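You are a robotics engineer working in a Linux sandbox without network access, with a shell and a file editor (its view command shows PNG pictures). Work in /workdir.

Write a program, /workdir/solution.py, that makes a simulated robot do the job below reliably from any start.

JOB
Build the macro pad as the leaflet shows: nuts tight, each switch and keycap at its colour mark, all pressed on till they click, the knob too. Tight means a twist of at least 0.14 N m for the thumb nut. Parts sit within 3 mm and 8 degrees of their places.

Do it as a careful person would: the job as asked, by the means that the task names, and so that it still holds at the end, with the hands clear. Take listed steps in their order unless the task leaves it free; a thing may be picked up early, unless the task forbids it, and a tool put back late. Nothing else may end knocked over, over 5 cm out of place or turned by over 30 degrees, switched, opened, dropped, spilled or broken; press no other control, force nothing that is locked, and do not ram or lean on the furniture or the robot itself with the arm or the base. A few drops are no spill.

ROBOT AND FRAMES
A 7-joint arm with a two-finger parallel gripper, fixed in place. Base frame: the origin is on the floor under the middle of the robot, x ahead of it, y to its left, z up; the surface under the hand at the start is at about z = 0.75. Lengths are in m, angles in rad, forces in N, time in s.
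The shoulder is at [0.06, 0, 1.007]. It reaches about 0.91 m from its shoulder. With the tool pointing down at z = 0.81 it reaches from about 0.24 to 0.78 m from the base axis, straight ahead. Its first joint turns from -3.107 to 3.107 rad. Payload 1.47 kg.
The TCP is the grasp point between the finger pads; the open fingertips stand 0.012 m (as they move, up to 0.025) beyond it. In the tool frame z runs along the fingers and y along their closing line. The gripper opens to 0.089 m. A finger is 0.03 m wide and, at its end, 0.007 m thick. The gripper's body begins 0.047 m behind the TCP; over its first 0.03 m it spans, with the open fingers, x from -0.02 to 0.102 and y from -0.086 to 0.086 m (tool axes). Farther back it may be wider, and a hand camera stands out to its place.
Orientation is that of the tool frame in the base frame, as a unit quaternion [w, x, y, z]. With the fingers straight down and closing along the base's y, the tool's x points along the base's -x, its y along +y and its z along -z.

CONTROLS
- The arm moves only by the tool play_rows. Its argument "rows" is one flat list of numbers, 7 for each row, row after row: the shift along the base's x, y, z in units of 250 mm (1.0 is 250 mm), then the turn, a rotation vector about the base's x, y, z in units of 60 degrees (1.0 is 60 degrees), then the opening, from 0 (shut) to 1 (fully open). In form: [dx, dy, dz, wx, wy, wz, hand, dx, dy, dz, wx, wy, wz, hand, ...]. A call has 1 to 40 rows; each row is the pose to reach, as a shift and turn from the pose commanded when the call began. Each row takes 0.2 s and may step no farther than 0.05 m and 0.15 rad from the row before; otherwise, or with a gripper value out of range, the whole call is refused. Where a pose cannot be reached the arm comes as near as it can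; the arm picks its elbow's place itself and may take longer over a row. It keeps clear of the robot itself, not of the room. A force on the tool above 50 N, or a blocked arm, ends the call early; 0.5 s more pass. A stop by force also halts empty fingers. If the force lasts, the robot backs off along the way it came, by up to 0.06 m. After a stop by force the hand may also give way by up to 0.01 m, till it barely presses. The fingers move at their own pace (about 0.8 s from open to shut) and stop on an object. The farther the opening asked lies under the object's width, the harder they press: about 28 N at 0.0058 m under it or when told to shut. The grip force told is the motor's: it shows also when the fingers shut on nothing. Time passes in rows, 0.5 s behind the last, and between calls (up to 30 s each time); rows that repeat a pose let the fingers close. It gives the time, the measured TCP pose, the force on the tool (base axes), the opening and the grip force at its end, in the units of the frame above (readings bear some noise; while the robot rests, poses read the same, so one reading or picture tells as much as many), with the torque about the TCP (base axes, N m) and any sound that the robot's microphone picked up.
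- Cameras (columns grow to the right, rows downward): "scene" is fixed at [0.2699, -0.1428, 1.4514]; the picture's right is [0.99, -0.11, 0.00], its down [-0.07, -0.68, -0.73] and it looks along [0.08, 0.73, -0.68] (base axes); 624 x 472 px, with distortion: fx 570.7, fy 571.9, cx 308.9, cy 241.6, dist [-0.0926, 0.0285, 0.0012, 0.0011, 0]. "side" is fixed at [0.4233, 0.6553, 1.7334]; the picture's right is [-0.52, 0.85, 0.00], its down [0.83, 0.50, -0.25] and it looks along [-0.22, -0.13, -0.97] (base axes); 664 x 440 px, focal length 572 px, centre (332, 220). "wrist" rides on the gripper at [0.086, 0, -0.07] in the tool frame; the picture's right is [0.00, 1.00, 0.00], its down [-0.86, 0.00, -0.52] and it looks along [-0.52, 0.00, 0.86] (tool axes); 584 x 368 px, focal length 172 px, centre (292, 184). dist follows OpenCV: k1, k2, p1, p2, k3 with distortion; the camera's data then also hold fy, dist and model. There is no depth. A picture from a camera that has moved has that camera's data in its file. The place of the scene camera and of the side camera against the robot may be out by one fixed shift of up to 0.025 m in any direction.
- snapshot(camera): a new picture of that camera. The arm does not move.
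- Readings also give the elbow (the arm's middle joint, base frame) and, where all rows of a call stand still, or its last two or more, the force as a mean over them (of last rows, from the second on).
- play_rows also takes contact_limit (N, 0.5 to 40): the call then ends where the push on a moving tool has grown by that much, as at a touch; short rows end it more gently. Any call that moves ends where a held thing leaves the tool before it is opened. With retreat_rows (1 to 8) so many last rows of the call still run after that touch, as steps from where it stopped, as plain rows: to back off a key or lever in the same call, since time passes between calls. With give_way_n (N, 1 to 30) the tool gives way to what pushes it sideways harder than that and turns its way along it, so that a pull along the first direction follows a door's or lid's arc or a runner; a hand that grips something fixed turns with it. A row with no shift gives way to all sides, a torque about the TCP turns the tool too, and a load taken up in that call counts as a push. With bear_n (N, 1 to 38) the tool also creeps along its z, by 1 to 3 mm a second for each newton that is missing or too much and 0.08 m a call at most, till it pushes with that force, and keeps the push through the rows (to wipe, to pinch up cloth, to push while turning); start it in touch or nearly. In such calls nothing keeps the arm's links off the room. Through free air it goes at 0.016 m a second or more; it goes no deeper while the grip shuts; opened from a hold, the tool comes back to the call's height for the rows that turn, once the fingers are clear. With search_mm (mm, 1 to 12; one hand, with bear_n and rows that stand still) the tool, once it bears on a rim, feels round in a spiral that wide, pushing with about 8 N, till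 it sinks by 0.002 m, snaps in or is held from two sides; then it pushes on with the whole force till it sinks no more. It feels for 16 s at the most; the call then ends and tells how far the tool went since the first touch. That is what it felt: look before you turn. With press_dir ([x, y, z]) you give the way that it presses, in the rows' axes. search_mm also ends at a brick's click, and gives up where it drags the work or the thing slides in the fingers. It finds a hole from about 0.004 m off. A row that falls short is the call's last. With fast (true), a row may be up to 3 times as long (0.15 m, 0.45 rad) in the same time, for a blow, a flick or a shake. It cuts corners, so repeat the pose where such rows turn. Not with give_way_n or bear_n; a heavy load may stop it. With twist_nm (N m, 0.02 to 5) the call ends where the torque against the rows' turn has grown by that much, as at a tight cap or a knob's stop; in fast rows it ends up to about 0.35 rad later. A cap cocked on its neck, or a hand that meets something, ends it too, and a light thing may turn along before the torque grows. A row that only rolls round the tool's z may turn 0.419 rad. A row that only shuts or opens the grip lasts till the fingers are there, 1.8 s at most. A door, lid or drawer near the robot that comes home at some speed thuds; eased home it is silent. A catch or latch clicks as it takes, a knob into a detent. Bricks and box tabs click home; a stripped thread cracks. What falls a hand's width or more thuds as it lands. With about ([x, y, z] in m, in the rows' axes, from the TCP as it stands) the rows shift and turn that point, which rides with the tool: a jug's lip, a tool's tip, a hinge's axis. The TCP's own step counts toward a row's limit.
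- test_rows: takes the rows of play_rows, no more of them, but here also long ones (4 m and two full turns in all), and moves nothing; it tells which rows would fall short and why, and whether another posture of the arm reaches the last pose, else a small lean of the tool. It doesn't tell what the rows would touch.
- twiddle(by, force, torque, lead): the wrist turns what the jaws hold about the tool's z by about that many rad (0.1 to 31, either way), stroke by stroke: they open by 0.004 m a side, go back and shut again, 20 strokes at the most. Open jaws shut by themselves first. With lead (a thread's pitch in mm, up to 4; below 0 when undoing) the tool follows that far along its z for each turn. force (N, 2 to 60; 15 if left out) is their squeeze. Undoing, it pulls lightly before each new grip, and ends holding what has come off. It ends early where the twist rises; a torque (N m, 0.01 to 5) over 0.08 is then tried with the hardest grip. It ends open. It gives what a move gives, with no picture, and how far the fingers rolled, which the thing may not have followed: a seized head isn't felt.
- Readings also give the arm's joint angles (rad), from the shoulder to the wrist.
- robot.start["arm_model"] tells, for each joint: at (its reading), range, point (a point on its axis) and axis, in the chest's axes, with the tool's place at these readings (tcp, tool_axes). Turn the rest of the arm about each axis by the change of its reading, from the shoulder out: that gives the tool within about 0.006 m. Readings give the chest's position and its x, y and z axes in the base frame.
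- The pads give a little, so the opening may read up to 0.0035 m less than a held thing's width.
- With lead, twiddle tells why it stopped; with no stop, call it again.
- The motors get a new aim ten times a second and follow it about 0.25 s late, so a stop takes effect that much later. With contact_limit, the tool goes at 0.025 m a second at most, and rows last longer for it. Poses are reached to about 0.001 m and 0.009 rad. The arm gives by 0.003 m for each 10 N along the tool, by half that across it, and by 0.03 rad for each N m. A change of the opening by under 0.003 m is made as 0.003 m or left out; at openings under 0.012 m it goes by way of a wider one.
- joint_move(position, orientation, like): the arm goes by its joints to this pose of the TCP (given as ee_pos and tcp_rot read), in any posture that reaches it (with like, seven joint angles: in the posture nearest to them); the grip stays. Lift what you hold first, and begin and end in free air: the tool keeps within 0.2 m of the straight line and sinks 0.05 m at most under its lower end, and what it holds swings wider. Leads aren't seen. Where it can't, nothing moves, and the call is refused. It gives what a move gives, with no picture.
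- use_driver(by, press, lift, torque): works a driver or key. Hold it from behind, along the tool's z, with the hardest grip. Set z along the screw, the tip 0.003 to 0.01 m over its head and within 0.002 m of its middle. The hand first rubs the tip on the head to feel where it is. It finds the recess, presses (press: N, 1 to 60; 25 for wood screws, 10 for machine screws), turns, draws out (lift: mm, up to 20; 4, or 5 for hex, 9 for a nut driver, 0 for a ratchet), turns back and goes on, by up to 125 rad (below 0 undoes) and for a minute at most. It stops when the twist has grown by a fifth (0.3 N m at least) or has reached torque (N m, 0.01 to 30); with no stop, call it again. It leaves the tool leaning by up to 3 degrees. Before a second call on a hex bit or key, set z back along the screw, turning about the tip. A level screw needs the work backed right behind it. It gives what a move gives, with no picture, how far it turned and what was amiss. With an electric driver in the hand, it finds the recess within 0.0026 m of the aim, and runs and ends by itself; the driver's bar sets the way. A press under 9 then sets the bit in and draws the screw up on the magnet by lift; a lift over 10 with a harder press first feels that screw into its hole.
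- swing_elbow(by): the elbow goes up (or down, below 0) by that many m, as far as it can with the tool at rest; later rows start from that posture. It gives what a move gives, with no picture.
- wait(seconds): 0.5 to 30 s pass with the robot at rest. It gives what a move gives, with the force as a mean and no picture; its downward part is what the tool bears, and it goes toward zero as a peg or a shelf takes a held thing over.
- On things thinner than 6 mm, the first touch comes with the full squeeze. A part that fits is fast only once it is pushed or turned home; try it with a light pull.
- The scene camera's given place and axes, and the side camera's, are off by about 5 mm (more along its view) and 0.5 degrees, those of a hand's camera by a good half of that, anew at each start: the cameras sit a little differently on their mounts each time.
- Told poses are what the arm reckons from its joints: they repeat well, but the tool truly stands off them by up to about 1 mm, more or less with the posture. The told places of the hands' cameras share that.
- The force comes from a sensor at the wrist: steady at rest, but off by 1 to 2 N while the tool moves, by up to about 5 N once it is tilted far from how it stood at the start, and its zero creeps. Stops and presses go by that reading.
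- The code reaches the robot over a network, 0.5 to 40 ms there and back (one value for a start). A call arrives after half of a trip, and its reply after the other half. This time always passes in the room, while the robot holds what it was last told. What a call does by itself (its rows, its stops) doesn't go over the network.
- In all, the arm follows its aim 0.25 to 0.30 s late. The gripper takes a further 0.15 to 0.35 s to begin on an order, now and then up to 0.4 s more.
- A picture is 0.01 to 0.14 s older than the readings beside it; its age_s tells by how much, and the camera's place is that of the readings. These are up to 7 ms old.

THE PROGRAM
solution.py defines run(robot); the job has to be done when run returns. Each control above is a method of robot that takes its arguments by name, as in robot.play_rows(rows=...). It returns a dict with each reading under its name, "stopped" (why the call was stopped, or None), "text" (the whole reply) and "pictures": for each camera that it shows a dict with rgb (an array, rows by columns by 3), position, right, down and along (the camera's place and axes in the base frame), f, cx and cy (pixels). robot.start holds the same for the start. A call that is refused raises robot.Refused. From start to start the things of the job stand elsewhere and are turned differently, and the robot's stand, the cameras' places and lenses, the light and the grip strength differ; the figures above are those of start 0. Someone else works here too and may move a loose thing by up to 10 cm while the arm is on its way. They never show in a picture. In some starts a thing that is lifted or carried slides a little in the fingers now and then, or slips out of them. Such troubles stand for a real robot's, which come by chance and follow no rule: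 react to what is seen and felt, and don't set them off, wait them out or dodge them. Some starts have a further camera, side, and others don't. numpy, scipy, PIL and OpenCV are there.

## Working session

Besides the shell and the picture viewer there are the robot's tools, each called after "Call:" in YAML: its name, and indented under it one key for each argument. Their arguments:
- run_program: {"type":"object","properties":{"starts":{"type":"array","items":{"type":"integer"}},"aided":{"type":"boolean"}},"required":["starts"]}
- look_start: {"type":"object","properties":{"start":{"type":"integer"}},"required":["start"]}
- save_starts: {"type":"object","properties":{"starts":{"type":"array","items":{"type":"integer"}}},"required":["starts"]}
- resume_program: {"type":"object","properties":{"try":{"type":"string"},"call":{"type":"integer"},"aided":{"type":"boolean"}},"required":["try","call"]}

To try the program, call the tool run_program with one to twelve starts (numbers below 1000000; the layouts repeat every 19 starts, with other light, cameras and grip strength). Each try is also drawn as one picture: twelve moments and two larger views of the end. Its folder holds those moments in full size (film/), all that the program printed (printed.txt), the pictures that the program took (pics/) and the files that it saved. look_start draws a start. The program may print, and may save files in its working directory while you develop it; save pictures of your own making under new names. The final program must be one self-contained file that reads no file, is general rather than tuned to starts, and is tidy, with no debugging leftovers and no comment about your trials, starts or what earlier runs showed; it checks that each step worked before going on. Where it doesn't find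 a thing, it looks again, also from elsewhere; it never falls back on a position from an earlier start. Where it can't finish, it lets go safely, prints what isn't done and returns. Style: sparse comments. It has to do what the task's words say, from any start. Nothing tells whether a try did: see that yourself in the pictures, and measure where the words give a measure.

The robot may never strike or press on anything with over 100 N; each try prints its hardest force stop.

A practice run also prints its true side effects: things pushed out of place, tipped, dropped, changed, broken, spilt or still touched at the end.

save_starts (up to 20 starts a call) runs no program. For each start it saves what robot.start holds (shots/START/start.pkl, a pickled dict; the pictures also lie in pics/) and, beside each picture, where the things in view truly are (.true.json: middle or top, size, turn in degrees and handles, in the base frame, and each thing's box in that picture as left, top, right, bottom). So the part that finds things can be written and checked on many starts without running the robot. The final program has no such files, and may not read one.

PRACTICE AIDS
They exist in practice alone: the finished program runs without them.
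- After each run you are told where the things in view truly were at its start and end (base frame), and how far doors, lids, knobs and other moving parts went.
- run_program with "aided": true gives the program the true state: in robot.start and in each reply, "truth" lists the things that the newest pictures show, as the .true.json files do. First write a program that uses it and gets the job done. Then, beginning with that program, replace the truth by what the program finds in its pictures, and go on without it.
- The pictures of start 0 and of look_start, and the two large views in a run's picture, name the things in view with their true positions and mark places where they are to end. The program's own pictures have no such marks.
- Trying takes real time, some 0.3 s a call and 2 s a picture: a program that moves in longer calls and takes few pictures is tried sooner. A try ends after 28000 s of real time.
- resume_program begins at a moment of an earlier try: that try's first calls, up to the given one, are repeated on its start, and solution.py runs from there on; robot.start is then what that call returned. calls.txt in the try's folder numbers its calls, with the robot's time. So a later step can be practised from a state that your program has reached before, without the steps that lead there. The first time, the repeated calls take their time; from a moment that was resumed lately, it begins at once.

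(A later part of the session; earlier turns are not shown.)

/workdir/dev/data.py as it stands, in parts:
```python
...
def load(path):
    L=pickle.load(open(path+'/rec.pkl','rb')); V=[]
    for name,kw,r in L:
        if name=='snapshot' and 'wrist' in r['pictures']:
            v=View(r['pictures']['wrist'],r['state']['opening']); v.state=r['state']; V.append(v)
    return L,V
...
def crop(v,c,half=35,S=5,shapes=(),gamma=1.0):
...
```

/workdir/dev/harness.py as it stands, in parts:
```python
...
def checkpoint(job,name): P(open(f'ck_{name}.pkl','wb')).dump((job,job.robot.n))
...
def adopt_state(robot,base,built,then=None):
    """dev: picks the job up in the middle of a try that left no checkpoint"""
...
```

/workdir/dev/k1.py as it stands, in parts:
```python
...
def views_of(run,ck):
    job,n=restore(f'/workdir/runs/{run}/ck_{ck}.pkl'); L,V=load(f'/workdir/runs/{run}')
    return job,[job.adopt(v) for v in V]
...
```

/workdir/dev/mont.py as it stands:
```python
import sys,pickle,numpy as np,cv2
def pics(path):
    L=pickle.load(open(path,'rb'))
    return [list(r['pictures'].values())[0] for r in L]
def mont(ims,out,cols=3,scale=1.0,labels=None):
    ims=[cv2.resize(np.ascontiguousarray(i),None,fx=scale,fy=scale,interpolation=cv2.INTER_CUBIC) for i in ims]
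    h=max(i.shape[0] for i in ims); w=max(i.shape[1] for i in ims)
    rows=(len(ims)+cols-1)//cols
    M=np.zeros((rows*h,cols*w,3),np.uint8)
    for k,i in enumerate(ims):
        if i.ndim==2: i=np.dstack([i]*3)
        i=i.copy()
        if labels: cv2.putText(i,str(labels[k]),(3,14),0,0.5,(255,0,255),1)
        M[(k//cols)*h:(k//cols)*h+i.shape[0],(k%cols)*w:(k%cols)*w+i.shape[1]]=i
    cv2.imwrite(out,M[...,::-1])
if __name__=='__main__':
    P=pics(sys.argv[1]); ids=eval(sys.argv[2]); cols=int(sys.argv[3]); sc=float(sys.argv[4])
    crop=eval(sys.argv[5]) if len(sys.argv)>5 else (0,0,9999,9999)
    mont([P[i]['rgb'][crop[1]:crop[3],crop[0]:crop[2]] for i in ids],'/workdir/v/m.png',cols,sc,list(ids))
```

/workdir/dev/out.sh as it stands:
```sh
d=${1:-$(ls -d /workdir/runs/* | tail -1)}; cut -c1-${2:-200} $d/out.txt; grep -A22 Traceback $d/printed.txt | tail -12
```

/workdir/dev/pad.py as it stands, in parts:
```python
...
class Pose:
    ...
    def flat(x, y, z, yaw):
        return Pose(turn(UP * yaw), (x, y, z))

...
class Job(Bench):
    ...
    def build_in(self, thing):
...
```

```bash
cd /workdir; cat src/f_grasp.py; cat src/f_arm.py
```

```text
# ---------------------------------------------------------------- choosing a grasp

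UPRIGHT, TOPPLED = np.radians(4.5), np.radians(38)
# how far the finger's back stands from its pad, at which height over the tip
FINGER_STEPS = np.array([(10, 7.3), (12.3, 7.3), (15, 14.8), (18, 22), (21, 22), (24, 37), (2, 7), (2, 15), (2, 24), (2, 37)]) * MM
BODY = box_corners((-0.02, 0.04, 0.102), np.linspace(-0.086, 0.086, 7), (-0.047,))
WRIST = np.concatenate([circle(diameter, -back, sides=72) for diameter, back in ((90, 100), (200, 210), (242, 247), (200, 285))])


def fingertips(opening, width):
    """The fingers' ends, over their way from `opening` to `width`."""
    ys = np.linspace(width / 2 + 0.5 * MM, opening / 2 + FINGER_THICK, 4)
    return box_corners(np.linspace(-1, 1, 9) * FINGER_HALF, np.r_[-ys, ys], (tip_depth(width),))


def hand_points(opening, width):
    steps = [box_corners(np.linspace(-1, 1, 9) * FINGER_HALF, (-opening / 2 - out, opening / 2 + out), (tip_depth(opening) - up,))
             for out, up in FINGER_STEPS]
    return np.concatenate([fingertips(opening, width), *steps, BODY])


def clear_of_backdrop(mat, tool):
    """The leaflet and other things stand behind the mat."""
    body = mat.local(tool.at(BODY))
    return bool((body[:, 1] < MAT_SIZE[1] / 2 + 0.07 + 0.7 * body[:, 2]).all())


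class Grasp:
    """The fingers close on `faces` (two point sets) round `middle`, which lies `offset` along the tool's x.
    The fingertips reach `depth` under the middle, measured along `up`. With `ready` it is fit for building in."""

    def __init__(self, R, middle, faces, up, depth, offset, ready, cost):
        self.faces, self.ready, self.cost = faces, ready, cost + 8 * (not ready)
        self.width = float(np.ptp(np.concatenate(faces) @ R[:, 1]))
        lean = up @ R
        past = (depth - lean[0] * offset - abs(lean[0]) * FINGER_HALF - abs(lean[1]) * self.width / 2) / -lean[2]
        self.tool = Pose(R, middle - R @ (offset, 0, tip_depth(self.width) - past))
        self.opening, self.unloaded = self.width + 10 * MM, None

    def hold(self, tool):
        """How well the pads cover both faces, from 0 to 1."""
        return min(self.cover(tip_depth(self.width) - p[:, 2], abs(p[:, 0]) < FINGER_HALF) for p in map(tool.local, self.faces))

    def cover(self, depths, between_pads):
        return float(np.mean(ramp(depths, 0, 3 * MM) * between_pads))

    def fit_among(self, tight, roomy):
        """Draws the hand back till it is clear of the things round it, and returns the whole cost."""
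        options = []
        for room, cost in ((10 * MM, 0), (6 * MM, 0.7)):
            tool, hand = self.tool, hand_points(self.width + room, self.width)
            for _ in range(3):
                tool = tool.shifted(tool.R[:, 2] * min(0, tight.gap(tool.at(hand)) - 0.3 * MM) / -tool.R[2, 2])
            hold = self.hold(tool)
            if hold > 0.2 and tight.gap(tool.at(hand)) > 0 and reachable(tool) and clear_of_backdrop(tight.mat, tool):
                cost += 6 * max(0, 0.7 - hold) + 8 * (hold < 0.3) + 1.5 * (roomy.gap(tool.at(hand)) < -MM)
                cost += ramp(spare_reach(tool), 0.03, 0) + ramp(abs(wrist_roll(tool)), 1.8, MAX_ROLL)
                options.append((self.cost + cost, tool, self.width + room))
        cost, self.tool, self.opening = min(options, key=lambda option: option[0], default=(np.inf, self.tool, self.opening))
        return cost


class EdgeGrasp(Grasp):
    """The faces are a layer's top edges. Level fingertips ride over a thin edge; their corners catch it."""

    def cover(self, depths, between_pads):
        depths = depths[between_pads]
        cornered = np.ptp(depths) > 6 * MM and depths.max() > 0.6 * MM
        return max(float(ramp(depths, 2.5 * MM, 5 * MM).mean()), 0.35 * cornered)


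def squared(kind, R):
    """A part's turn in the tool frame, once the pads have set it straight."""
    sides = R.T if kind.square else [R[:, 2], unit(EY - R[:, 2] * R[1, 2])]
    side = max(sides, key=lambda side: abs(side[1]))
    return swing(side * np.sign(side[1]), EY) @ R


def part_grasps(kind, pose, wanted):
    """Grasps of a small part. `wanted` is the pitch and offset with which it can be built in."""
    points, axis, upright, inverted = pose.at(kind.shape.points), pose.R[:, 2], pose.tilt < UPRIGHT, pose.tilt > 2.4
    normals = [n for n in pose.R.T if abs(n[2]) < 0.72] if kind.square else [level(a + heading(axis)) for a in np.radians(range(0, 180, 15))]
    for normal in normals:
        across = level(heading(normal))
        along = points @ across
        faces = [points[along < along.min() + 1.2 * MM], points[along > along.max() - 1.2 * MM]]
        middle = pose.p + across * ((along.min() + along.max()) / 2 - pose.p @ across)
        slant = abs(normal[2]) if kind.square else min(abs(across @ axis), np.linalg.norm(np.cross(across, axis)))
        depth = kind.height / 2 - kind.floor if upright else pose.p[2] - points[:, 2].min() - 0.5 * MM
        for yaw in heading(across) + np.array([0.5, -0.5]) * np.pi:
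            rights = inverted or level(yaw) @ level(heading(axis)) > 0.7
            for pitch, offset in {wanted, *((p, o * MM) for p in (-0.3 * inverted, 0, 0.15, 0.3, 0.5) for o in (0, -8, 8))}:
                cost = (2 + 3 * inverted) * pitch + 8 * slant + 3 * (pose.tilt > TOPPLED and not (rights and offset < 0)) + 30 * abs(offset)
                yield Grasp(pointing_down(yaw, pitch), middle, faces, UP, depth, offset, upright and (pitch, offset) == wanted, cost)


def layer_grasps(layer, pose, missed):
    """After a miss the fingertips' corners are preferred, as something unseen may lie under the layer."""
    aslant = abs(pose.R[2, 1])
    for y, width in layer.strips:
        for x in np.array([0, 15, -15, 30, -30, 45, -45, 65, -65]) * MM:
            faces = [pose.at(box_corners(x + np.linspace(-30, 30, 61) * MM, (y + s * width / 2,), (layer.thickness,))) for s in (-1, 1)]
            for yaw in (0, np.pi):
                for pitch in np.radians([0, 8, 16, 24, 32]):
                    cost = 40 * abs(x) + 3 * pitch + 1.5 * (width < WIDTH) + 4 * (missed and pitch < 0.2) + (yaw == 0)
                    middle = pose.at((x, y, 0))
                    yield EdgeGrasp(pose.R @ pointing_down(yaw, pitch), middle, faces, pose.R[:, 2], 3.5 * MM, 0, abs(x) < 0.05, cost)
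                    if aslant > 0.1:
                        yield EdgeGrasp(pointing_down(pose.yaw + yaw, pitch), middle, faces, UP, 3.5 * MM + aslant * width / 2, 0, False, cost + 2)
    # the fingertips' corners fit into the openings, for a layer that is hemmed in or far out
    for x, width in layer.ribs:
        faces = [pose.at(box_corners((x + s * width / 2,), np.linspace(-30, 30, 61) * MM, (layer.thickness,))) for s in (-1, 1)]
        for yaw in (np.pi / 2, -np.pi / 2):
            for pitch in np.radians([24, 32, 40]):
                R = pose.R @ pointing_down(yaw, pitch)
                yield EdgeGrasp(R, pose.at((x, 0, 0)), faces, pose.R[:, 2], 2 * MM, -13 * MM, False, 4 + 40 * abs(x) + pitch)
    if layer is BOARD:
        shaft = pose.at(box_corners((SHAFT * MM,), (0,), np.linspace(9, 18, 10) * MM))
        for yaw in np.radians(range(0, 360, 15)):
            faces = [shaft + s * 3 * MM * level(pose.yaw + yaw + np.pi / 2) for s in (-1, 1)]
            for pitch in np.radians([0, 15, 25, 35, 45]):
                cost = 2 * pitch + 2 * abs(np.cos(yaw))
                yield Grasp(pointing_down(pose.yaw + yaw, pitch), shaft[5], faces, UP, 8 * MM, -12 * MM * np.sin(pitch), False, cost)


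def best_grasp(grasps, tight, roomy, failed):
    best, lowest = None, np.inf
    for grasp in sorted(grasps, key=lambda grasp: grasp.cost):
        if grasp.cost > lowest:
            break
        cost = grasp.fit_among(tight, roomy)
        cost += 4 * sum(np.linalg.norm(tool.p - grasp.tool.p) < 0.02 and abs(tool.R[:, 1] @ grasp.tool.R[:, 1]) > 0.9 for tool in failed)
        if cost < lowest:
            best, lowest = grasp, cost
    return best


# ---------------------------------------------------------------- arm

SHOULDER = np.array([0.06, 0.0, 1.007])
ARM_LENGTH, WRIST_DROP, WRIST_OFFSET = 0.6488, 0.247, 0.0756
SPARE = 5 * MM
FULL_OPEN = 0.089
MAX_ROLL = np.radians(155)


def azimuth(p):
    return heading(p - SHOULDER)


def tool_yaw(R):
    return heading(swing(R[:, 2], -UP) @ R[:, 0])


def wrist_roll(pose):
    return wrap(tool_yaw(pose.R) - azimuth(pose.p))


def spare_reach(pose):
    z = pose.R[:, 2]
    to_wrist = pose.p - WRIST_DROP * z - SHOULDER
    sideways = np.linalg.norm(to_wrist - z * (to_wrist @ z))
    return ARM_LENGTH - float(np.hypot(to_wrist @ z, sideways - WRIST_OFFSET))


def reachable(pose):
    """A hand that leans out near the robot folds the elbow onto its stop."""
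    return SPARE < spare_reach(pose) < 0.37 + 0.13 * pose.R[2, 2] ** 2 and abs(wrist_roll(pose)) < MAX_ROLL


def within_reach(pose, spare=SPARE / 2):
    """The pose, drawn toward the robot as far as the reach demands."""
    while spare_reach(pose) < spare:
        pose = pose.shifted(-MM * level(azimuth(pose.p)))
    return pose


def between(a, b, step, turn_step=0.13):
    """Poses from a to b; the wrist rolls the way that keeps it off its stop."""
    roll = wrist_roll(b) - wrist_roll(a) + wrap(azimuth(b.p) - azimuth(a.p))
    first, last = (rotvec(pointing_down(tool_yaw(pose.R)).T @ pose.R) for pose in (a, b))
    n = int(max(1, np.ceil(np.linalg.norm(b.p - a.p) / step), np.ceil((abs(roll) + np.linalg.norm(last - first)) / turn_step)))
    return [Pose(pointing_down(tool_yaw(a.R) + t * roll) @ turn((1 - t) * first + t * last), (1 - t) * a.p + t * b.p)
            for t in np.arange(1, n + 1) / n]


class Slipped(Exception):
    pass


class Arm:
    """Moves to absolute poses. `aim` is the commanded pose, `pose` the measured one, `holding` the width of the load."""

    def __init__(self, robot):
        self.robot, self.snapped, self.holding = robot, False, 0
        self.read(robot.start)
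        self.aim, self.grip = self.pose, self.opening

    def read(self, reply):
        w, x, y, z = reply["tcp_rot"]
        self.pose = Pose(Rotation.from_quat([x, y, z, w]).as_matrix(), reply["ee_pos"])
        self.opening = reply["opening"]
        self.force, self.torque = np.array(reply["contact_force"]), np.array(reply["torque"])
        self.stopped, self.joints = reply["stopped"] or "", reply["joint angles"]
        self.snapped |= any(line.startswith("heard") and ("snap" in line or "click" in line) for line in reply["text"].splitlines())
        if self.holding and ("left the tool" in self.stopped or self.opening < 0.55 * self.grip + 0.45 * self.holding):
            self.aim, self.holding = self.pose, 0
            raise Slipped

    def play(self, poses, grip=None, **options):
        """Runs the poses as rows. False if the call was stopped."""
        self.grip = self.grip if grip is None else grip
        hand = float(np.clip(self.grip / FULL_OPEN, 0, 1))
        while poses:
            turns = [rotvec(pose.R @ self.aim.R.T) for pose in poses[:40]]
            n = next((i for i, w in enumerate(turns) if i and np.linalg.norm(w) > 2.7), len(turns))
            rows = [[*(pose.p - self.aim.p) / 0.25, *w / (np.pi / 3), hand] for pose, w in zip(poses[:n], turns)]
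            self.read(self.robot.play_rows(rows=[float(v) for row in rows for v in row], **options))
            if self.stopped:
                nearest = min([self.aim] + poses[:n], key=lambda pose: self.distance(pose))
                way = unit(poses[n - 1].p - self.aim.p)
                self.aim = nearest.shifted(way * (way @ (self.pose.p - nearest.p)))
                if self.distance(self.aim) > 0.003:
                    self.aim = self.pose
                return False
            self.aim, poses = poses[n - 1], poses[n:]
        if "bear_n" in options or "give_way_n" in options or self.distance(self.aim) > 0.006:
            self.aim = self.pose
        return True

    def distance(self, pose):
        return np.linalg.norm(pose.p - self.pose.p) + 0.1 * np.linalg.norm(rotvec(pose.R @ self.pose.R.T))

    def move(self, *targets, step=0.005, grip=None, rest=0, **options):
        poses = [self.aim]
        for target in targets:
            poses += between(poses[-1], target, step)
        poses = [within_reach(pose) for pose in poses[1:]]
        return self.play(poses + poses[-1:] * rest, grip, **options)

    def shift(self, by, **options):
        return self.move(self.aim.shifted(by), **options)

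    def fly(self, *targets, step=0.03, grip=None, rest=1):
        """A move through free air, after which the aim is drawn toward the reading."""
        done = self.move(*targets, step=step, grip=grip, rest=rest)
        slip = rotvec(self.pose.R @ self.aim.R.T)
        self.aim = Pose(turn(0.3 * slip) @ self.aim.R, self.aim.p + 0.3 * (self.pose.p - self.aim.p))
        return done

    def settle(self, target):
        """Takes out what is left between the reading and the target."""
        for _ in range(2):
            miss, twist = target.p - self.pose.p, rotvec(target.R @ self.pose.R.T)
            if np.linalg.norm(miss[:2]) + 0.1 * abs(twist[2]) < 0.5 * MM or self.distance(target) > 0.01 or self.stopped:
                return
            self.play([Pose(turn(twist) @ self.aim.R, self.aim.p + miss)] * 2)

    def set_grip(self, width):
        self.holding = 0
        self.play([self.aim], width)

    def bear(self, force, rows=6, **options):
        self.play([self.aim] * rows, bear_n=force, **options)

    def unwind(self, pose):
        """Goes to the pose in the plain elbow-up posture."""
        like = [azimuth(pose.p), 0.3, 0.0, 1.8, 0.0, 1.1, -wrist_roll(pose)]
        x, y, z, w = Rotation.from_matrix(pose.R).as_quat()
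        with suppress(self.robot.Refused):
            self.read(self.robot.joint_move(position=pose.p.tolist(), orientation=[float(v) for v in (w, x, y, z)], like=[float(v) for v in like]))
            self.aim = self.pose
        self.fly(pose)
```

```bash
cd /workdir; cat dev/pv.py; cat dev/k1.py; cat dev/harness.py; ls runs/072_start400 runs/073_start400 | head -40; sed -n 1,12p runs/072_start400/calls.txt | cut -c1-250
```

```text
from data import *
from PIL import Image
import os
def pics(run):
    d=f'/workdir/runs/{run}'; calls=[l.split() for l in open(d+'/calls.txt') if l[0].isdigit()]
    S=[int(c[0]) for c in calls if c[3]=='snapshot']
    F=sorted(glob.glob(d+'/pics/*_wrist.png'),key=lambda f:int(os.path.basename(f).split('_')[0]))
    F=[f for f in F if not os.path.basename(f).startswith('000')]
    out={}
    for n,f in zip(S,F):
        j=json.load(open(f[:-3]+'json')); j['rgb']=np.array(Image.open(f).convert('RGB')); out[n]=View(j,0.02)
    assert len(S)==len(F),(len(S),len(F))
    return out,{int(c[0]):float(c[1]) for c in calls}
from data import *
from harness import *
def views_of(run,ck):
    job,n=restore(f'/workdir/runs/{run}/ck_{ck}.pkl'); L,V=load(f'/workdir/runs/{run}')
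    return job,[job.adopt(v) for v in V]
if __name__=='__main__':
    ims=[]
    for run,ck,ids,c in (('032_start13',627,(109,110,111,112),(.5577,.3404,.764)),('032_start18',826,(138,139,140,141),(.6195,.3663,.7647)),('032_start2',906,(164,165,166,167),(.404,.235,.764))):
        job,V=views_of(run,ck)
        for i in ids:
            cc=c if i!=ids[-1] else V[i].tool.at((0,0,0.018))
            ims.append(crop(V[i],cc,half=45,S=4,gamma=0.55))
    mont(ims,'/workdir/v/m.png',4,1.0,list(range(12)))
import sys,pickle,os,time; sys.path.insert(0,'/workdir/dev')
import pad
from pad import *
from rec import Rec
np.set_printoptions(precision=2,suppress=True,linewidth=170)
def mm(a): return np.round(np.asarray(a)*1000,1)
def vec(a): return '['+' '.join(f'{v:g}' for v in a)+']'
def show(p): return vec(mm(p.p))+f'y{np.degrees(p.yaw):.1f}'+'t'+vec(np.degrees(rotvec(swing(UP*np.sign(p.R[2,2]+1e-9),p.R[:,2])))[:2].round(1))+('v' if p.R[2,2]<0 else '')
def fmt(a):
    if isinstance(a,Pose): return show(a)
    if isinstance(a,np.ndarray): return vec(mm(a))+'mm' if abs(a).max()<0.05 else vec(a.round(1))
    if isinstance(a,(float,np.floating)): return f'{a*1000:.1f}m' if abs(a)<0.1 else f'{a:.2f}'
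    return str(a)[:70]
KINDS={k.name:k for k in [BOARD,SPACER,PLATE,NUT,KNOB,*KEYCAPS.values(),*SWITCHES.values()]}
class P(pickle.Pickler):
    def persistent_id(s,o): return o.name if isinstance(o,(Kind,Layer)) else ('robot' if isinstance(o,Rec) else None)
def checkpoint(job,name): P(open(f'ck_{name}.pkl','wb')).dump((job,job.robot.n))
def restore(path,robot=None):
    class U(pickle.Unpickler):
        def persistent_load(s,i): return robot if i=='robot' else KINDS[i]
    return U(open(path,'rb')).load()
def begin(robot):
    sys.stdout=open('out.txt','w',buffering=1); r=Rec(robot)
    pad.NOTE[0]=lambda *a:print(f'{r.n}/{r.pics}',*map(fmt,a)); return r
def drive(robot,resume=None,until=99,hook=None):
    robot=begin(robot); t0=time.time()
    old=Job.attempt
    def attempt(job,thing):
        checkpoint(job,robot.n); print('--',thing.kind.name,'call',robot.n,f'{time.time()-t0:.0f}s'); return old(job,thing)
    Job.attempt=attempt
    try:
        if resume: job,robot.n=restore('/workdir/runs/'+resume,robot)
        else: job=Job(robot)
        for t in job.things: t.__dict__.setdefault("tries",0)
        if hook: hook(job)
        try:
            if not resume: job.survey(); job.measure_base()
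            for t in job.things[:until]:
                if not t.built: job.build_in(t)
            print('ALL DONE')
        except (Stuck,robot.Refused) as e: print('STUCK',e)
        job.withdraw(); print('end',robot.n,f'{time.time()-t0:.0f}s')
    finally: Job.attempt=old; robot.save()
def drop(job,thing,p0,pitch,height):
    """dev: lets a part fall, tipped"""
    job.locate(thing); g=job.choose_grasp(thing,(p0,0))
    if not job.take(thing,g): return
    job.rise(); p=thing.pose.p.copy(); p[2]=job.mat.p[2]+height; R=pointing_down(azimuth(p),pitch)
    job.go(Pose(R,p-R@job.held.p+0.02*UP)); job.arm.move(Pose(R,p-R@job.held.p),rest=2,contact_limit=5)
    thing.pose=job.arm.pose@job.held; job.arm.set_grip(0.05); job.arm.play([job.arm.aim]*5); job.arm.shift(0.04*UP)
    thing.pose=thing.pose.shifted(-UP*job.relief(thing).gap(thing.pose.at(thing.kind.hull))); print('DROPPED',thing.kind.name,show(thing.pose))
def topple(*specs):
    def hook(job):
        for i,p0,pitch,h in specs: drop(job,job.things[i],p0,pitch,h)
        checkpoint(job,job.robot.n); print('CK',job.robot.n)
    return hook
def only(*keep):
    def hook(job): job.things=[t for i,t in enumerate(job.things) if t.built or i in keep]
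    return hook
def invert(*ids):
    def hook(job):
        for i in ids:
            t=job.things[i]; drop(job,t,-0.3,1.25,0.0175); job.locate(t); print('LYING',show(t.pose))
            true=t.pose
            if t.kind is NUT and true.R[:,2]@level(azimuth(true.p))>0: true=Pose(true.R@turn(EX*np.pi),true.p)
            n=min(true.R.T[:2],key=lambda a:abs(a[2])) if t.kind.square else unit(np.cross(true.R[:,2],UP))
            t.pose=Pose(turn(n*np.pi)@true.R,true.p)
            if job.take(t,job.choose_grasp(t)): job.measure_load=lambda v:True; job.set_down(); del job.measure_load
            print('INVERTED',t.kind.name)
        checkpoint(job,job.robot.n); print('CK',job.robot.n)
    return hook
def lose_base(job):
    old=job.measure_base
    def mb():
        old(); del job.measure_base; job.put_base(job.base.shifted(job.mat.R[:,0]*0.05-job.mat.R[:,1]*0.03)); job.bases=[job.base]*2; print('BASE LOST')
    job.measure_base=mb
def remeasure(job):
    old=job.build_in
    def bi(t):
        del job.build_in; old(t); keep=job.base,job.bases; job.measure_base(); print('DIFF',*[show(a.inverse()@b) for a,b in zip(keep[1],job.bases)]); job.put_base(keep[0]); job.bases=keep[1]
        job.__dict__['build_in']=bi
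    global checkpoint
    checkpoint=lambda *a:None
    job.build_in=bi
def adopt_state(robot,base,built,then=None):
    """dev: picks the job up in the middle of a try that left no checkpoint"""
    robot=begin(robot); job=Job(robot)
    job.arm.fly(job.arm.aim.shifted(0.15*UP))
    robot.start=dict(robot.start); robot.start['pictures']={c:robot.snapshot(camera=c)['pictures'][c] for c in('scene','wrist')}
    keep=pad.find_base; pad.find_base=lambda views,mat,layers:(1,Pose.flat(*base[:2],mat.p[2],np.radians(base[2])))
    job.survey(); pad.find_base=keep
    for i in built: job.things[i].built=True
    job.put_base(job.base); job.bases=[job.base]*2
    if then: then(job)
    checkpoint(job,robot.n); print('CK',robot.n); robot.save()
def ribs_only(i):
    def hook(job):
        k=job.things[i].kind; keep=k.strips; k.strips=keep[:0]; old=job.set_down
        def sd(): k.strips=keep; del job.set_down; old()
        job.set_down=sd
        global checkpoint
        checkpoint=lambda *a:None
    return hook
runs/072_start400:
calls.txt
film
film.png
pics
printed.txt
solution.py

runs/073_start400:
calls.txt
ck_107.pkl
ck_119.pkl
ck_131.pkl
ck_143.pkl
ck_155.pkl
ck_174.pkl
ck_36.pkl
ck_47.pkl
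ck_59.pkl
ck_72.pkl
ck_83.pkl
ck_95.pkl
film
film.png
out.txt
pics
printed.txt
rec.pkl
solution.py
1 2.6 s joint_move
2 3.6 s play_rows
3 5.4 s play_rows
4 5.4 s snapshot
5 7.2 s play_rows
6 7.2 s snapshot
7 9.0 s play_rows
8 9.0 s snapshot
9 10.8 s play_rows
10 10.8 s snapshot
11 12.6 s play_rows
12 12.6 s snapshot
```

```bash
cd /workdir; bash dev/out.sh runs/073_start400 220 | sed -n 8,60p; cat dev/rec.py; cat dev/data.py; grep -n "def tip_depth" -A8 src/*.py; grep -n "^BOARD\|^PLATE\|^SPACER\|^RESTS\|^LENGTH\|^FINGER" -A2 src/*.py | cut -c1-240
```

```text
36/16 pad 0.77 0.66 [-0.3 0.1 0]y0.1t[0 0]
36/16 bases [529.3 517.6 754.7]y-44.9t[0 0] [530.8 516.1 755.5]y-44.9t[0 0] 0.34
-- circuit board call 36 37s
40/18 confirm circuit board 0.78 [253.5 668.1 762.4]y143.0t[2.5 2.8]
40/18 grasp True 0.84 0.35 54.0m 64.0m [7.5 -0 26.1]y180.0t[0 16]v
43/19 hover 0.72 [0.5 0.2 -0]y-0.0t[-0 0]
  #45 play_rows [0.2487, 0.672, 0.7915] F [0.0, 0.9, 2.6] o 0.0454 stopped in row 1: the held thing left the tool; the commanded pose is now the measured one
45/19 gripped 45.4m [0 0.9 2.6] 0.2m
46/19 missed 0.2m
-- circuit board call 47 44s
52/21 confirm circuit board 0.83 [251.4 665.6 762]y142.5t[1.8 3.2]
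52/21 grasp True 2.26 0.35 54.0m 64.0m [-12.1 0 27.1]y-0.0t[-0 -24]v
55/22 hover 0.80 [-0.6 0.2 0]y-0.0t[-0 -0]
  #57 play_rows [0.2631, 0.6572, 0.7909] F [0.9, 0.0, 1.8] o 0.0454 stopped in row 1: the held thing left the tool; the commanded pose is now the measured one
57/22 gripped 45.4m [0.9 0 1.8] 0.1m
58/22 missed 0.1m
-- circuit board call 59 51s
64/24 confirm circuit board 0.80 [248.7 663.5 762.7]y141.8t[2.9 2]
64/24 grasp True 2.64 0.35 54.0m 64.0m [-37.5 0 26]y180.0t[0 16]v
67/25 hover 0.74 [-0.5 0.3 0]y-0.0t[-0 0]
69/25 gripped 53.3m [-0.6 0.1 0.2] 0.2m
  #72 play_rows [0.3067, 0.6156, 0.8343] F [-0.4, 0.1, -0.2] o 0.0446 stopped in row 4: the held thing left the tool; the commanded pose is now the measured one
72/25 SLIPPED [268.6 623.4 769.4]y169.2t[1.5 2.9]
-- circuit board call 72 59s
76/27 confirm circuit board 0.79 [262.8 651.1 764.8]y162.1t[-0.8 1.6]
76/27 grasp True 2.04 0.35 54.0m 64.0m [-22.5 -0 26]y180.0t[0 16]v
79/28 hover 0.73 [0.2 0 -0]y0.0t[0 0]
  #81 play_rows [0.2847, 0.6445, 0.7913] F [-0.3, -0.1, 1.0] o 0.0353 stopped in row 1: the held thing left the tool; the commanded pose is now the measured one
81/28 gripped 35.3m [-0.3 -0.1 1] 0.1m
82/28 missed 0.1m
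-- circuit board call 83 67s
88/30 confirm circuit board 0.77 [266.6 660.4 761.8]y161.7t[1.2 3]
88/30 grasp True 2.46 0.35 54.0m 64.0m [42 0 27]y180.0t[0 24]v
91/31 hover 0.71 [-0.4 0.1 0]y-0.0t[-0 0]
  #93 play_rows [0.2284, 0.6729, 0.7937] F [-0.5, -0.5, 3.2] o 0.0454 stopped in row 1: the held thing left the tool; the commanded pose is now the measured one
93/31 gripped 45.4m [-0.5 -0.5 3.2] 0.1m
94/31 missed 0.1m
-- circuit board call 95 75s
100/33 confirm circuit board 0.79 [269.3 666.4 761.7]y159.9t[1.6 2.7]
100/33 grasp True 2.64 0.35 54.0m 64.0m [-37.5 -0 26.1]y-180.0t[0 16]v
103/34 hover 0.72 [-0.2 0.2 0]y0.1t[0 -0]
  #105 play_rows [0.306, 0.6534, 0.7889] F [-0.1, 0.3, 1.1] o 0.0421 stopped in row 1: the held thing left the tool; the commanded pose is now the measured one
105/34 gripped 42.1m [-0.1 0.3 1.1] 0.0m
106/34 missed 0.0m
-- circuit board call 107 84s
112/36 confirm circuit board 0.77 [269.2 665.8 761.7]y158.8t[2.4 2.3]
112/36 grasp True 4.48 0.35 54.0m 64.0m [-62.2 0 27.6]y-0.0t[0 -32]v
115/37 hover 0.77 [-0.5 -0.1 0]y-0.1t[-0 0]
  #117 play_rows [0.3294, 0.6423, 0.7879] F [0.7, 0.1, 1.7] o 0.0421 stopped in row 1: the held thing left the tool; the commanded pose is now the measured one
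117/37 gripped 42.1m [0.7 0.1 1.7] 0.3m
118/37 missed 0.3m
-- circuit board call 119 91s
124/39 confirm circuit board 0.77 [271.6 673 761.6]y158.7t[3 2.5]
import pickle,sys,time,numpy as np
class Rec:
    """dev wrapper: records every call"""
    def __init__(s,robot):
        s.r=robot; s.start=robot.start; s.Refused=robot.Refused; s.log=[('start',{},robot.start)]; s.n=0; s.pics=0; s.last=robot.start
    def __getattr__(s,name):
        if name.startswith('__'): raise AttributeError(name)
        def f(**kw):
            s.n+=1
            r=getattr(s.r,name)(**kw)
            if name=='snapshot': r['state']={k:v for k,v in s.last.items() if k not in('pictures','truth')}; s.pics+=1
            elif 'ee_pos' in r: s.last=r
            s.log.append((name,{k:v for k,v in kw.items() if k!='rows'},r))
            if name!='snapshot' and 'ee_pos' in r:
                std=('hardest press','time','ee_pos','tcp_rot','contact_force','torque','opening','gripper_force','joint','elbow','chest','mean force','truth','heard: snap','the tool went')
                extra=[l[:130] for l in r['text'].split('\n') if not l.startswith(std) and not any(w in l for w in('force on the tool changed','torque grew','it sank and'))]
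                if extra: print(f"  #{s.n} {name}",r['ee_pos'],'F',r['contact_force'],'o',r['opening'],' | '.join(extra),flush=True)
            return r
        return f
    def save(s): pickle.dump(s.log,open('rec.pkl','wb'))
import sys,pickle,json,glob,time; sys.path.insert(0,'/workdir/dev')
from pad import *
from mont import mont
np.set_printoptions(precision=3,suppress=True,linewidth=160)
STARTS=[0,1,2,3,4,5,8,9,10,12,13,15,18]
def truth(i): return json.load(open(f'/workdir/shots/{i%19}/pics/000_side.true.json'))['things']
def load(path):
    L=pickle.load(open(path+'/rec.pkl','rb')); V=[]
    for name,kw,r in L:
        if name=='snapshot' and 'wrist' in r['pictures']:
            v=View(r['pictures']['wrist'],r['state']['opening']); v.state=r['state']; V.append(v)
    return L,V
def survey(i):
    L,V=load(glob.glob(f'/workdir/runs/00[67]_start{i}')[0])
    for v in V: v.hide_gripper()
    return L,V
CAL=pickle.load(open('/workdir/dev/cal.pkl','rb'))
def gain_of(V,mat):
    g=plane_grid(mat,(-0.05,0.3),(-0.1,0.04),0.004)
    px=np.concatenate([(lambda r,s:r[s])(*v.from_above(g)) for v in V]); return 100/np.median(px,0)
def ready(i):
    L,V=survey(i); mat=Pose(*CAL[i][:2]); m=Pose(*CAL[i][2:])
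    for v in V: v.camera=v.told@m
    g=gain_of(V[:10],mat)
    for v in V:
        v.rgb=(v.raw*g).astype(np.float32); v.free[2:-2,2:-2]=1; v.hide_gripper()
    return mat,V,m,g
def closeups():
    mat,_,m,g=ready(12); V=[]
    for r in pickle.load(open('/workdir/runs/005_start12/log.pkl','rb')):
        v=View(r['pictures']['wrist'],0.0889); v.camera=v.told@m; v.rgb=(v.raw*g).astype(np.float32); v.hide_gripper(); V.append(v)
    return V
def crop(v,c,half=35,S=5,shapes=(),gamma=1.0):
    u=v.project(np.array(c)); x0,y0=(u-half).round().astype(int)
    big=np.pad(v.rgb,((300,300),(300,300),(0,0)))
    if not(-300<x0<584+300-2*half and -300<y0<368+300-2*half): return np.zeros((2*half*S,2*half*S,3),np.uint8)
    im=cv2.resize(np.clip(255*(big[y0+300:y0+300+2*half,x0+300:x0+300+2*half]*1.2/255)**gamma,0,255).astype(np.uint8),None,fx=S,fy=S,interpolation=cv2.INTER_CUBIC)
    for sh,pose in shapes:
        uv,n,w,o=(a[0] for a in sh.seen(v,pose.R[None],pose.p[None]))
        for p,k in zip(uv[w>0],o[w>0]): cv2.circle(im,tuple(int(t) for t in ((p-[x0,y0]+0.5)*S).round()),1,(0,255,255) if k else (255,0,255),-1)
    return im
src/b_view.py:7:def tip_depth(opening):
src/b_view.py-8-    """How far the fingertips stand beyond the TCP; they swing on an arc."""
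src/b_view.py-9-    return float(np.sqrt(0.053 ** 2 - (opening / 2 - 0.0095) ** 2) - 0.0277)
src/b_view.py-10-
src/b_view.py-11-
src/b_view.py-12-def box_corners(xs, ys, zs):
src/b_view.py-13-    return np.array([(x, y, z) for x in xs for y in ys for z in zs], float)
src/b_view.py-14-
src/b_view.py-15-
src/b_view.py:4:FINGER_HALF, FINGER_THICK = 15.5 * MM, 7.3 * MM
src/b_view.py-5-
src/b_view.py-6-
--
src/e_parts.py:5:LENGTH, WIDTH = 232 * MM, 54 * MM
src/e_parts.py-6-HOLES = np.array([(-101, 8, 0), (101, 8, 0)]) * MM
src/e_parts.py-7-HALF_TURN = Pose.flat(0, 0, 0, np.pi)
--
src/e_parts.py:78:BOARD = Layer("circuit board", 2, [rect(11.9, 11.9, 5.1, (SHAFT, 0))], blocks=[(SHAFT, 0, 5.5, 6, 6, 0), (SHAFT, 0, 19, 0, 0, 3)])
src/e_parts.py:79:SPACER = Layer("spacer", 4, window=[rect(171.8, 23.6, 4)], strips=[(-19.4, 15.2), (19.4, 15.2)], ribs=[(-101, 30.1), (101, 30.1)])
src/e_parts.py:80:PLATE = Layer("switch plate", 2, [circle(7.7, 2, (SHAFT, 0), 12)] + [rect(14.8, 14.8, 2, (x, 0)) for x in KEYS]
src/e_parts.py-81-              + [rect(16, 7, 2, (x, MARKS)) for x in KEYS], ribs=[(6.25, 52.7), (-5, 30.2)])
src/e_parts.py-82-BASE = loft([rect(230.5, 53.2, z, (0, 0.35)) for z in (2, 13)], 5, 1)
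--
src/e_parts.py:87:RESTS = np.array([(x, y, 8, 3.5, 29.5, 0) for x in (-292.5, -106.5) for y in (-87, 0, 87)]) * MM
src/e_parts.py-88-MAT_OUTLINE = decal(rect(MAT_SIZE[0] / MM, MAT_SIZE[1] / MM, 0), 8)
src/e_parts.py-89-
--
src/f_grasp.py:5:FINGER_STEPS = np.array([(10, 7.3), (12.3, 7.3), (15, 14.8), (18, 22), (21, 22), (24, 37), (2, 7), (2, 15), (2, 24), (2, 37)]) * MM
src/f_grasp.py-6-BODY = box_corners((-0.02, 0.04, 0.102), np.linspace(-0.086, 0.086, 7), (-0.047,))
src/f_grasp.py-7-WRIST = np.concatenate([circle(diameter, -back, sides=72) for diameter, back in ((90, 100), (200, 210), (242, 247), (200, 285))])
```

```bash
cd /workdir; cat > dev/t1.py <<'E'
import sys; sys.path.insert(0,'/workdir/dev')
from k1 import *
L,V=load('/workdir/runs/073_start400')
for n in list(range(41,47))+list(range(55,58))+list(range(67,73))+[79,80,81]:
    name,kw,r=L[n]
    if name!='snapshot': print(n,name,kw,r['ee_pos'],r['contact_force'],r['opening'],r['gripper_force'],r['time'],r['stopped'])
print(L[45][2]['text'])
E
python3 dev/t1.py
```

```text
41 play_rows {} [0.2441, 0.6727, 0.8318] [-0.1, 0.3, 0.1] 0.0641 0.1 71.9 None
42 play_rows {'contact_limit': 5} [0.2439, 0.6743, 0.8148] [-0.2, 0.1, 0.3] 0.0641 0.0 73.5 None
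44 play_rows {'contact_limit': 4} [0.2488, 0.6717, 0.79] [-0.2, 0.1, -0.2] 0.0641 0.0 75.5 None
45 play_rows {} [0.2487, 0.672, 0.7915] [0.0, 0.9, 2.6] 0.0454 0.5 76.6 stopped in row 1: the held thing left the tool; the commanded pose is now the measured one
46 play_rows {} [0.2487, 0.672, 0.7914] [-0.7, -0.1, -0.1] 0.0641 0.1 77.8 None
56 play_rows {'contact_limit': 4} [0.2626, 0.657, 0.7897] [0.2, -0.4, 0.0] 0.0641 0.0 92.9 None
57 play_rows {} [0.2631, 0.6572, 0.7909] [0.9, 0.0, 1.8] 0.0454 0.4 94.0 stopped in row 1: the held thing left the tool; the commanded pose is now the measured one
68 play_rows {'contact_limit': 4} [0.2793, 0.6387, 0.7868] [-0.3, 0.2, 0.0] 0.0644 0.1 110.5 None
69 play_rows {} [0.2794, 0.6387, 0.7872] [-0.6, 0.1, 0.2] 0.0533 27.3 112.4 None
70 play_rows {'contact_limit': 5} [0.2794, 0.6387, 0.7951] [-0.5, 0.0, -0.9] 0.0533 27.7 113.6 None
71 play_rows {} [0.2795, 0.6384, 0.836] [0.0, -0.1, -0.3] 0.0533 27.6 115.0 None
72 play_rows {} [0.3067, 0.6156, 0.8343] [-0.4, 0.1, -0.2] 0.0446 0.0 116.4 stopped in row 4: the held thing left the tool; the commanded pose is now the measured one
80 play_rows {'contact_limit': 4} [0.2844, 0.6448, 0.791] [-0.6, 0.4, 0.0] 0.0641 0.1 131.7 None
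81 play_rows {} [0.2847, 0.6445, 0.7913] [-0.3, -0.1, 1.0] 0.0353 0.1 133.2 stopped in row 1: the held thing left the tool; the commanded pose is now the measured one
time: 76.6
ee_pos: [0.2487, 0.672, 0.7915]
tcp_rot: [0.032, 0.942, -0.317, 0.103]
contact_force: [0.0, 0.9, 2.6]
mean force: [-0.07, 0.29, 0.88]
torque: [-0.01, -0.03, -0.01]
opening: 0.0454
gripper_force: 0.5
joint angles: [1.497, 1.223, -0.4, 0.667, 0.18, 1.367, 1.944]
elbow: [0.101, 0.29, 1.0611]
joints allow a turn about the tool's z of: [1.222, -5.236]
chest position: [-0.0001, 0.0001, 1.0071]
chest axes: [[1.0, 0.0, 0.0], [0.0, 1.0, 0.0], [0.0, 0.0, 1.0]]
stopped in row 1: the held thing left the tool; the commanded pose is now the measured one
```

```bash
cd /workdir; cat > dev/t2.py <<'E'
import sys; sys.path.insert(0,'/workdir/dev')
from k1 import *
job,V=views_of('073_start400',47)
ims=[crop(V[i],(0.2535,0.668,0.763),half=130,S=2,gamma=0.7) for i in (16,17,18,19,20,21)]
mont(ims,'/workdir/v/m.png',3,1.0,list(range(12)))
E
python3 dev/t2.py
```

```text
(no output)
```

View /workdir/v/m.png

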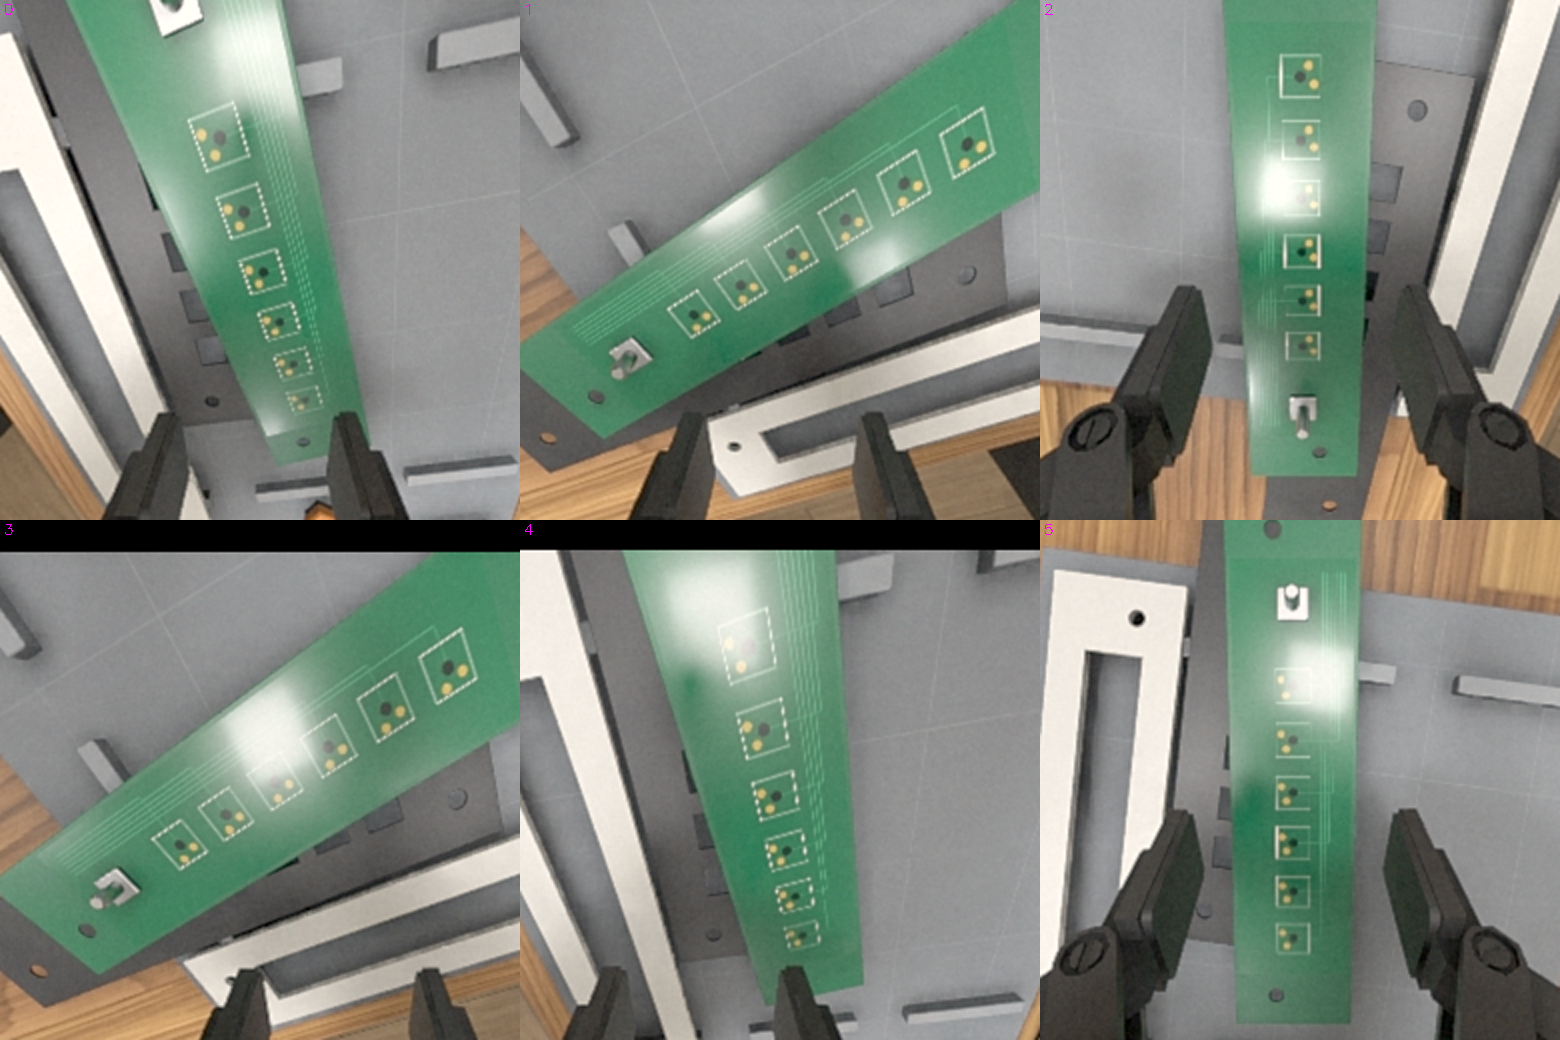

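```bash
cd /workdir; awk '$2>135 && $2<185' runs/072_start400/calls.txt | cut -c1-60 | tr '\n' ';'; cat src/g_eyes.py | sed -n 1,200p
```

```text
90 135.9 s play_rows;91 135.9 s snapshot;92 140.7 s play_rows;93 140.7 s snapshot;94 142.5 s play_rows;95 142.5 s snapshot;96 144.3 s play_rows;97 144.3 s snapshot;98 146.2 s play_rows;99 146.2 s snapshot;100 148.2 s play_rows;101 148.2 s snapshot;102 153.0 s play_rows;103 154.6 s play_rows;104 154.6 s snapshot;105 156.4 s play_rows;106 156.4 s snapshot;107 158.2 s play_rows;108 158.2 s snapshot;109 160.0 s play_rows;110 160.0 s snapshot;111 161.9 s play_rows;112 161.9 s snapshot;113 172.9 s play_rows;114 172.9 s snapshot;115 176.6 s play_rows;116 176.6 s snapshot;117 182.2 s play_rows;118 183.7 s play_rows;# ---------------------------------------------------------------- looking round

DESK_HEIGHT = 0.75
TRAVEL = 0.048


class Stuck(Exception):
    pass


class Station:
    """The arm and its camera at the mat. `load` is the thing in the fingers and `held` its pose in the tool frame."""

    def __init__(self, robot):
        self.robot, self.arm = robot, Arm(robot)
        self.mount, self.gain = Pose(np.eye(3), np.zeros(3)), np.ones(3)
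        self.mat = self.load = self.held = None

    def adopt(self, view, masked=True):
        view.camera, view.rgb, view.cache = view.told @ self.mount, (view.raw * self.gain).astype(np.float32), {}
        view.free[2:-2, 2:-2] = 1
        if masked:
            view.hide_gripper()
        return view

    def look(self, masked=True):
        return self.adopt(View(self.robot.snapshot(camera="wrist")["pictures"]["wrist"], self.arm.opening), masked)

    def spread(self, opening):
        return self.arm.grip if self.arm.holding else opening

    def lowest_points(self):
        points = hand_points(0.02, 0.02)
        return np.r_[points, self.held.at(self.load.kind.hull)] if self.arm.holding else points

    def aloft(self, tool):
        """The pose, raised till the hand and its load pass over everything on the mat."""
        return tool.shifted(UP * max(0, self.mat.p[2] + TRAVEL - tool.at(self.lowest_points())[:, 2].min()))

    def rise(self):
        top = self.aloft(self.arm.aim)
        if top.p[2] > self.arm.aim.p[2] + 2 * MM:
            self.arm.fly(top, step=0.012, rest=0)

    def straighten(self):
        """Near the robot the upper arm twists away, and a steep lean flips the wrist. Both later run a joint onto its stop."""
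        arm = self.arm
        if abs(arm.joints[2]) > 1.0 or (arm.joints[5] < 0 and not arm.holding):
            x, y, _ = self.mat.local(arm.aim.p)
            clear = within_reach(Pose(arm.aim.R, self.mat.at((x, min(y, -0.02), 0.18))), 0.03)
            note("twisted", np.array(arm.joints))
            arm.fly(clear)
            arm.unwind(clear if arm.holding else within_reach(Pose(pointing_down(tool_yaw(clear.R)), clear.p), 0.03))
            note("untwisted", np.array(arm.joints))

    def go(self, *targets, grip=None):
        """Up, across and down to the last target. False if something was met."""
        self.rise()
        self.straighten()
        tops = [self.aloft(target) for target in targets]
        if not self.arm.fly(*tops, grip=grip):
            note("fly stopped", self.arm.stopped)
            return False
        return tops[-1].p[2] < targets[-1].p[2] + MM or self.arm.move(targets[-1], contact_limit=5, rest=1)

    def over(self, point, yaw, height=0.0, pitch=0.0):
        """The tool pose that puts the camera straight over a point."""
        R = pointing_down(yaw, pitch)
        return self.aloft(Pose(R, (*(point - R @ CAMERA_IN_TOOL.p)[:2], self.mat.p[2] + height)))

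    def sweep(self, height=0.135, y=-0.02):
        """Pictures of the whole mat, going out with the camera one way and coming back with it the other way."""
        views = []
        for yaw, stops in ((np.pi, (0.2, 0.06, -0.08, -0.22, -0.36)), (0, (-0.2, -0.06, 0.08, 0.22, 0.36))):
            for x in stops:
                self.go(self.over(self.mat.at((x, y, 0)), self.mat.yaw + yaw, height), grip=self.spread(FULL_OPEN))
                views.append(self.look())
        return views

    def inspect(self, point, variant=0):
        """Two close pictures of a place. The hand leans out toward a far one."""
        out, views = azimuth(point), []
        aside, beyond = ((0.027, 0.02), (0.035, -0.01), (0.02, 0.035), (0.04, 0.01))[variant % 4]
        for side in (1, -1) if wrist_roll(self.arm.aim) > 0 else (-1, 1):
            for roll, pitch in ((0.9, 0), (0.6, 0.25), (0.45, 0.5)):
                eye = point + aside * side * level(out + np.pi / 2) + (beyond - 0.1 * pitch) * level(out)
                tool = self.over(eye, out + side * roll, pitch=pitch)
                if spare_reach(tool) > 0:
                    break
            while not clear_of_backdrop(self.mat, tool):
                tool = tool.shifted(0.01 * (UP - self.mat.R[:, 1]))
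            self.go(tool, grip=self.spread(0.05))
            views.append(self.look())
        return views

    def tune_camera(self, views):
        """Takes the camera's true mount and colour cast from pictures of the mat and of the fingers."""
        fingers = []
        for opening in (FULL_OPEN, 0.04):
            self.arm.fly(self.over(self.mat.at((0.22, -0.03, 0)), self.mat.yaw, 0.09), grip=opening, rest=4)
            fingers.append(self.look(masked=False))
        self.mount = calibrate(views, fingers, self.mat.shifted(-3 * MM * UP))
        patch = plane_grid(self.mat, (-0.05, 0.3), (-0.1, 0.04), 4 * MM)
        self.gain = self.gain * 100 / np.median(np.concatenate([rgb[seen] for rgb, seen in (view.from_above(patch) for view in views)]), 0)
        return [self.adopt(view) for view in views]

    def get_bearings(self):
        """Finds the mat and returns pictures of it."""
        start = self.robot.start["pictures"]
        views = [self.adopt(View(start["wrist"], self.arm.opening))]
        for _ in range(3):
            self.mat = find_mat([View(start["scene"])] + views, DESK_HEIGHT + MAT_SIZE[2])
            note("mat", self.mat)
            self.arm.unwind(within_reach(self.over(self.mat.at((0.1, -0.02, 0)), self.mat.yaw + np.pi, 0.24)))
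            views = self.tune_camera(self.sweep())
            self.mat = fit_mat(views, self.mat)
            note("mat", self.mat, score(MAT_OUTLINE, views, self.mat), self.mount)
            if score(MAT_OUTLINE, views, self.mat) > 0.35:
                return views
        raise Stuck("the mat isn't found")
```

```bash
cd /workdir; cat > solution.py <<'E'
import sys; sys.path.insert(0,'/workdir/dev')
from harness import *
def then(job):
    job.things[2].pose=job.things[2].pose or Pose.flat(0.21,0.674,0.763,np.radians(134))
    old=Job.attempt
    def attempt(job,thing):
        checkpoint(job,job.robot.n); print('--',thing.kind.name,'call',job.robot.n); return old(job,thing)
    Job.attempt=attempt
    try: job.build_in(job.things[2])
    except Stuck as e: print('STUCK',e)
    finally: Job.attempt=old
def run(robot):
    adopt_state(robot,(0.5304,0.5165,-45),[0,1],then)
E
```

```text
(no output)
```

Call:
resume_program:
  try: "072_start400"
  call: 94

```text
start 400: the program ran to its end; ended at 452 s after 185 calls; force stops 0; side effects: none; picture: runs/074_start400/film.png
truly, at the start (base frame, m): circuit board middle [0.253, 0.667, 0.773], turned 143.0 degrees; spacer frame middle [0.225, 0.579, 0.766], turned -45.0 degrees; switch plate middle [0.21, 0.674, 0.764], turned 134.0 degrees; thumb nut middle [0.649, 0.398, 0.761], turned -45.0 degrees; thumb nut middle [0.66, 0.31, 0.761], turned -51.0 degrees; red key switch middle [0.525, 0.418, 0.764], turned -123.0 degrees; orange key switch middle [0.374, 0.561, 0.764], turned 92.0 degrees; yellow key switch middle [0.583, 0.336, 0.764], turned -45.0 degrees; green key switch middle [0.425, 0.477, 0.764], turned 47.0 degrees; blue key switch middle [0.548, 0.325, 0.764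], turned 151.0 degrees; purple key switch middle [0.477, 0.442, 0.764], turned -45.0 degrees; red keycap middle [0.385, 0.455, 0.761], turned -152.0 degrees; orange keycap middle [0.474, 0.287, 0.761], turned 3.0 degrees; yellow keycap middle [0.438, 0.407, 0.761], turned 30.0 degrees; green keycap middle [0.534, 0.287, 0.761], turned -45.0 degrees; blue keycap middle [0.334, 0.434, 0.761], turned -17.0 degrees
truly, at the end (base frame, m): circuit board middle [0.53, 0.515, 0.779], turned -45.0 degrees; spacer frame middle [0.531, 0.516, 0.774], turned -45.0 degrees; switch plate middle [0.212, 0.674, 0.763], turned 119.0 degrees; thumb nut middle [0.649, 0.398, 0.761], turned -45.0 degrees; thumb nut middle [0.66, 0.31, 0.761], turned -51.0 degrees; red key switch middle [0.525, 0.418, 0.764], turned -123.0 degrees; orange key switch middle [0.374, 0.561, 0.764], turned 92.0 degrees; yellow key switch middle [0.583, 0.336, 0.764], turned -45.0 degrees; green key switch middle [0.426, 0.477, 0.764], turned 47.0 degrees; blue key switch middle [0.548, 0.325, 0.764], turned 151.0 degrees; purple key switch middle [0.477, 0.442, 0.764], turned -45.0 degrees; red keycap middle [0.385, 0.455, 0.761], turned -152.0 degrees; orange keycap middle [0.474, 0.287, 0.761], turned 3.0 degrees; yellow keycap middle [0.438, 0.407, 0.761], turned 30.0 degrees; green keycap middle [0.534, 0.287, 0.761], turned -45.0 degrees; blue keycap middle [0.334, 0.434, 0.761], turned -17.0 degrees
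```

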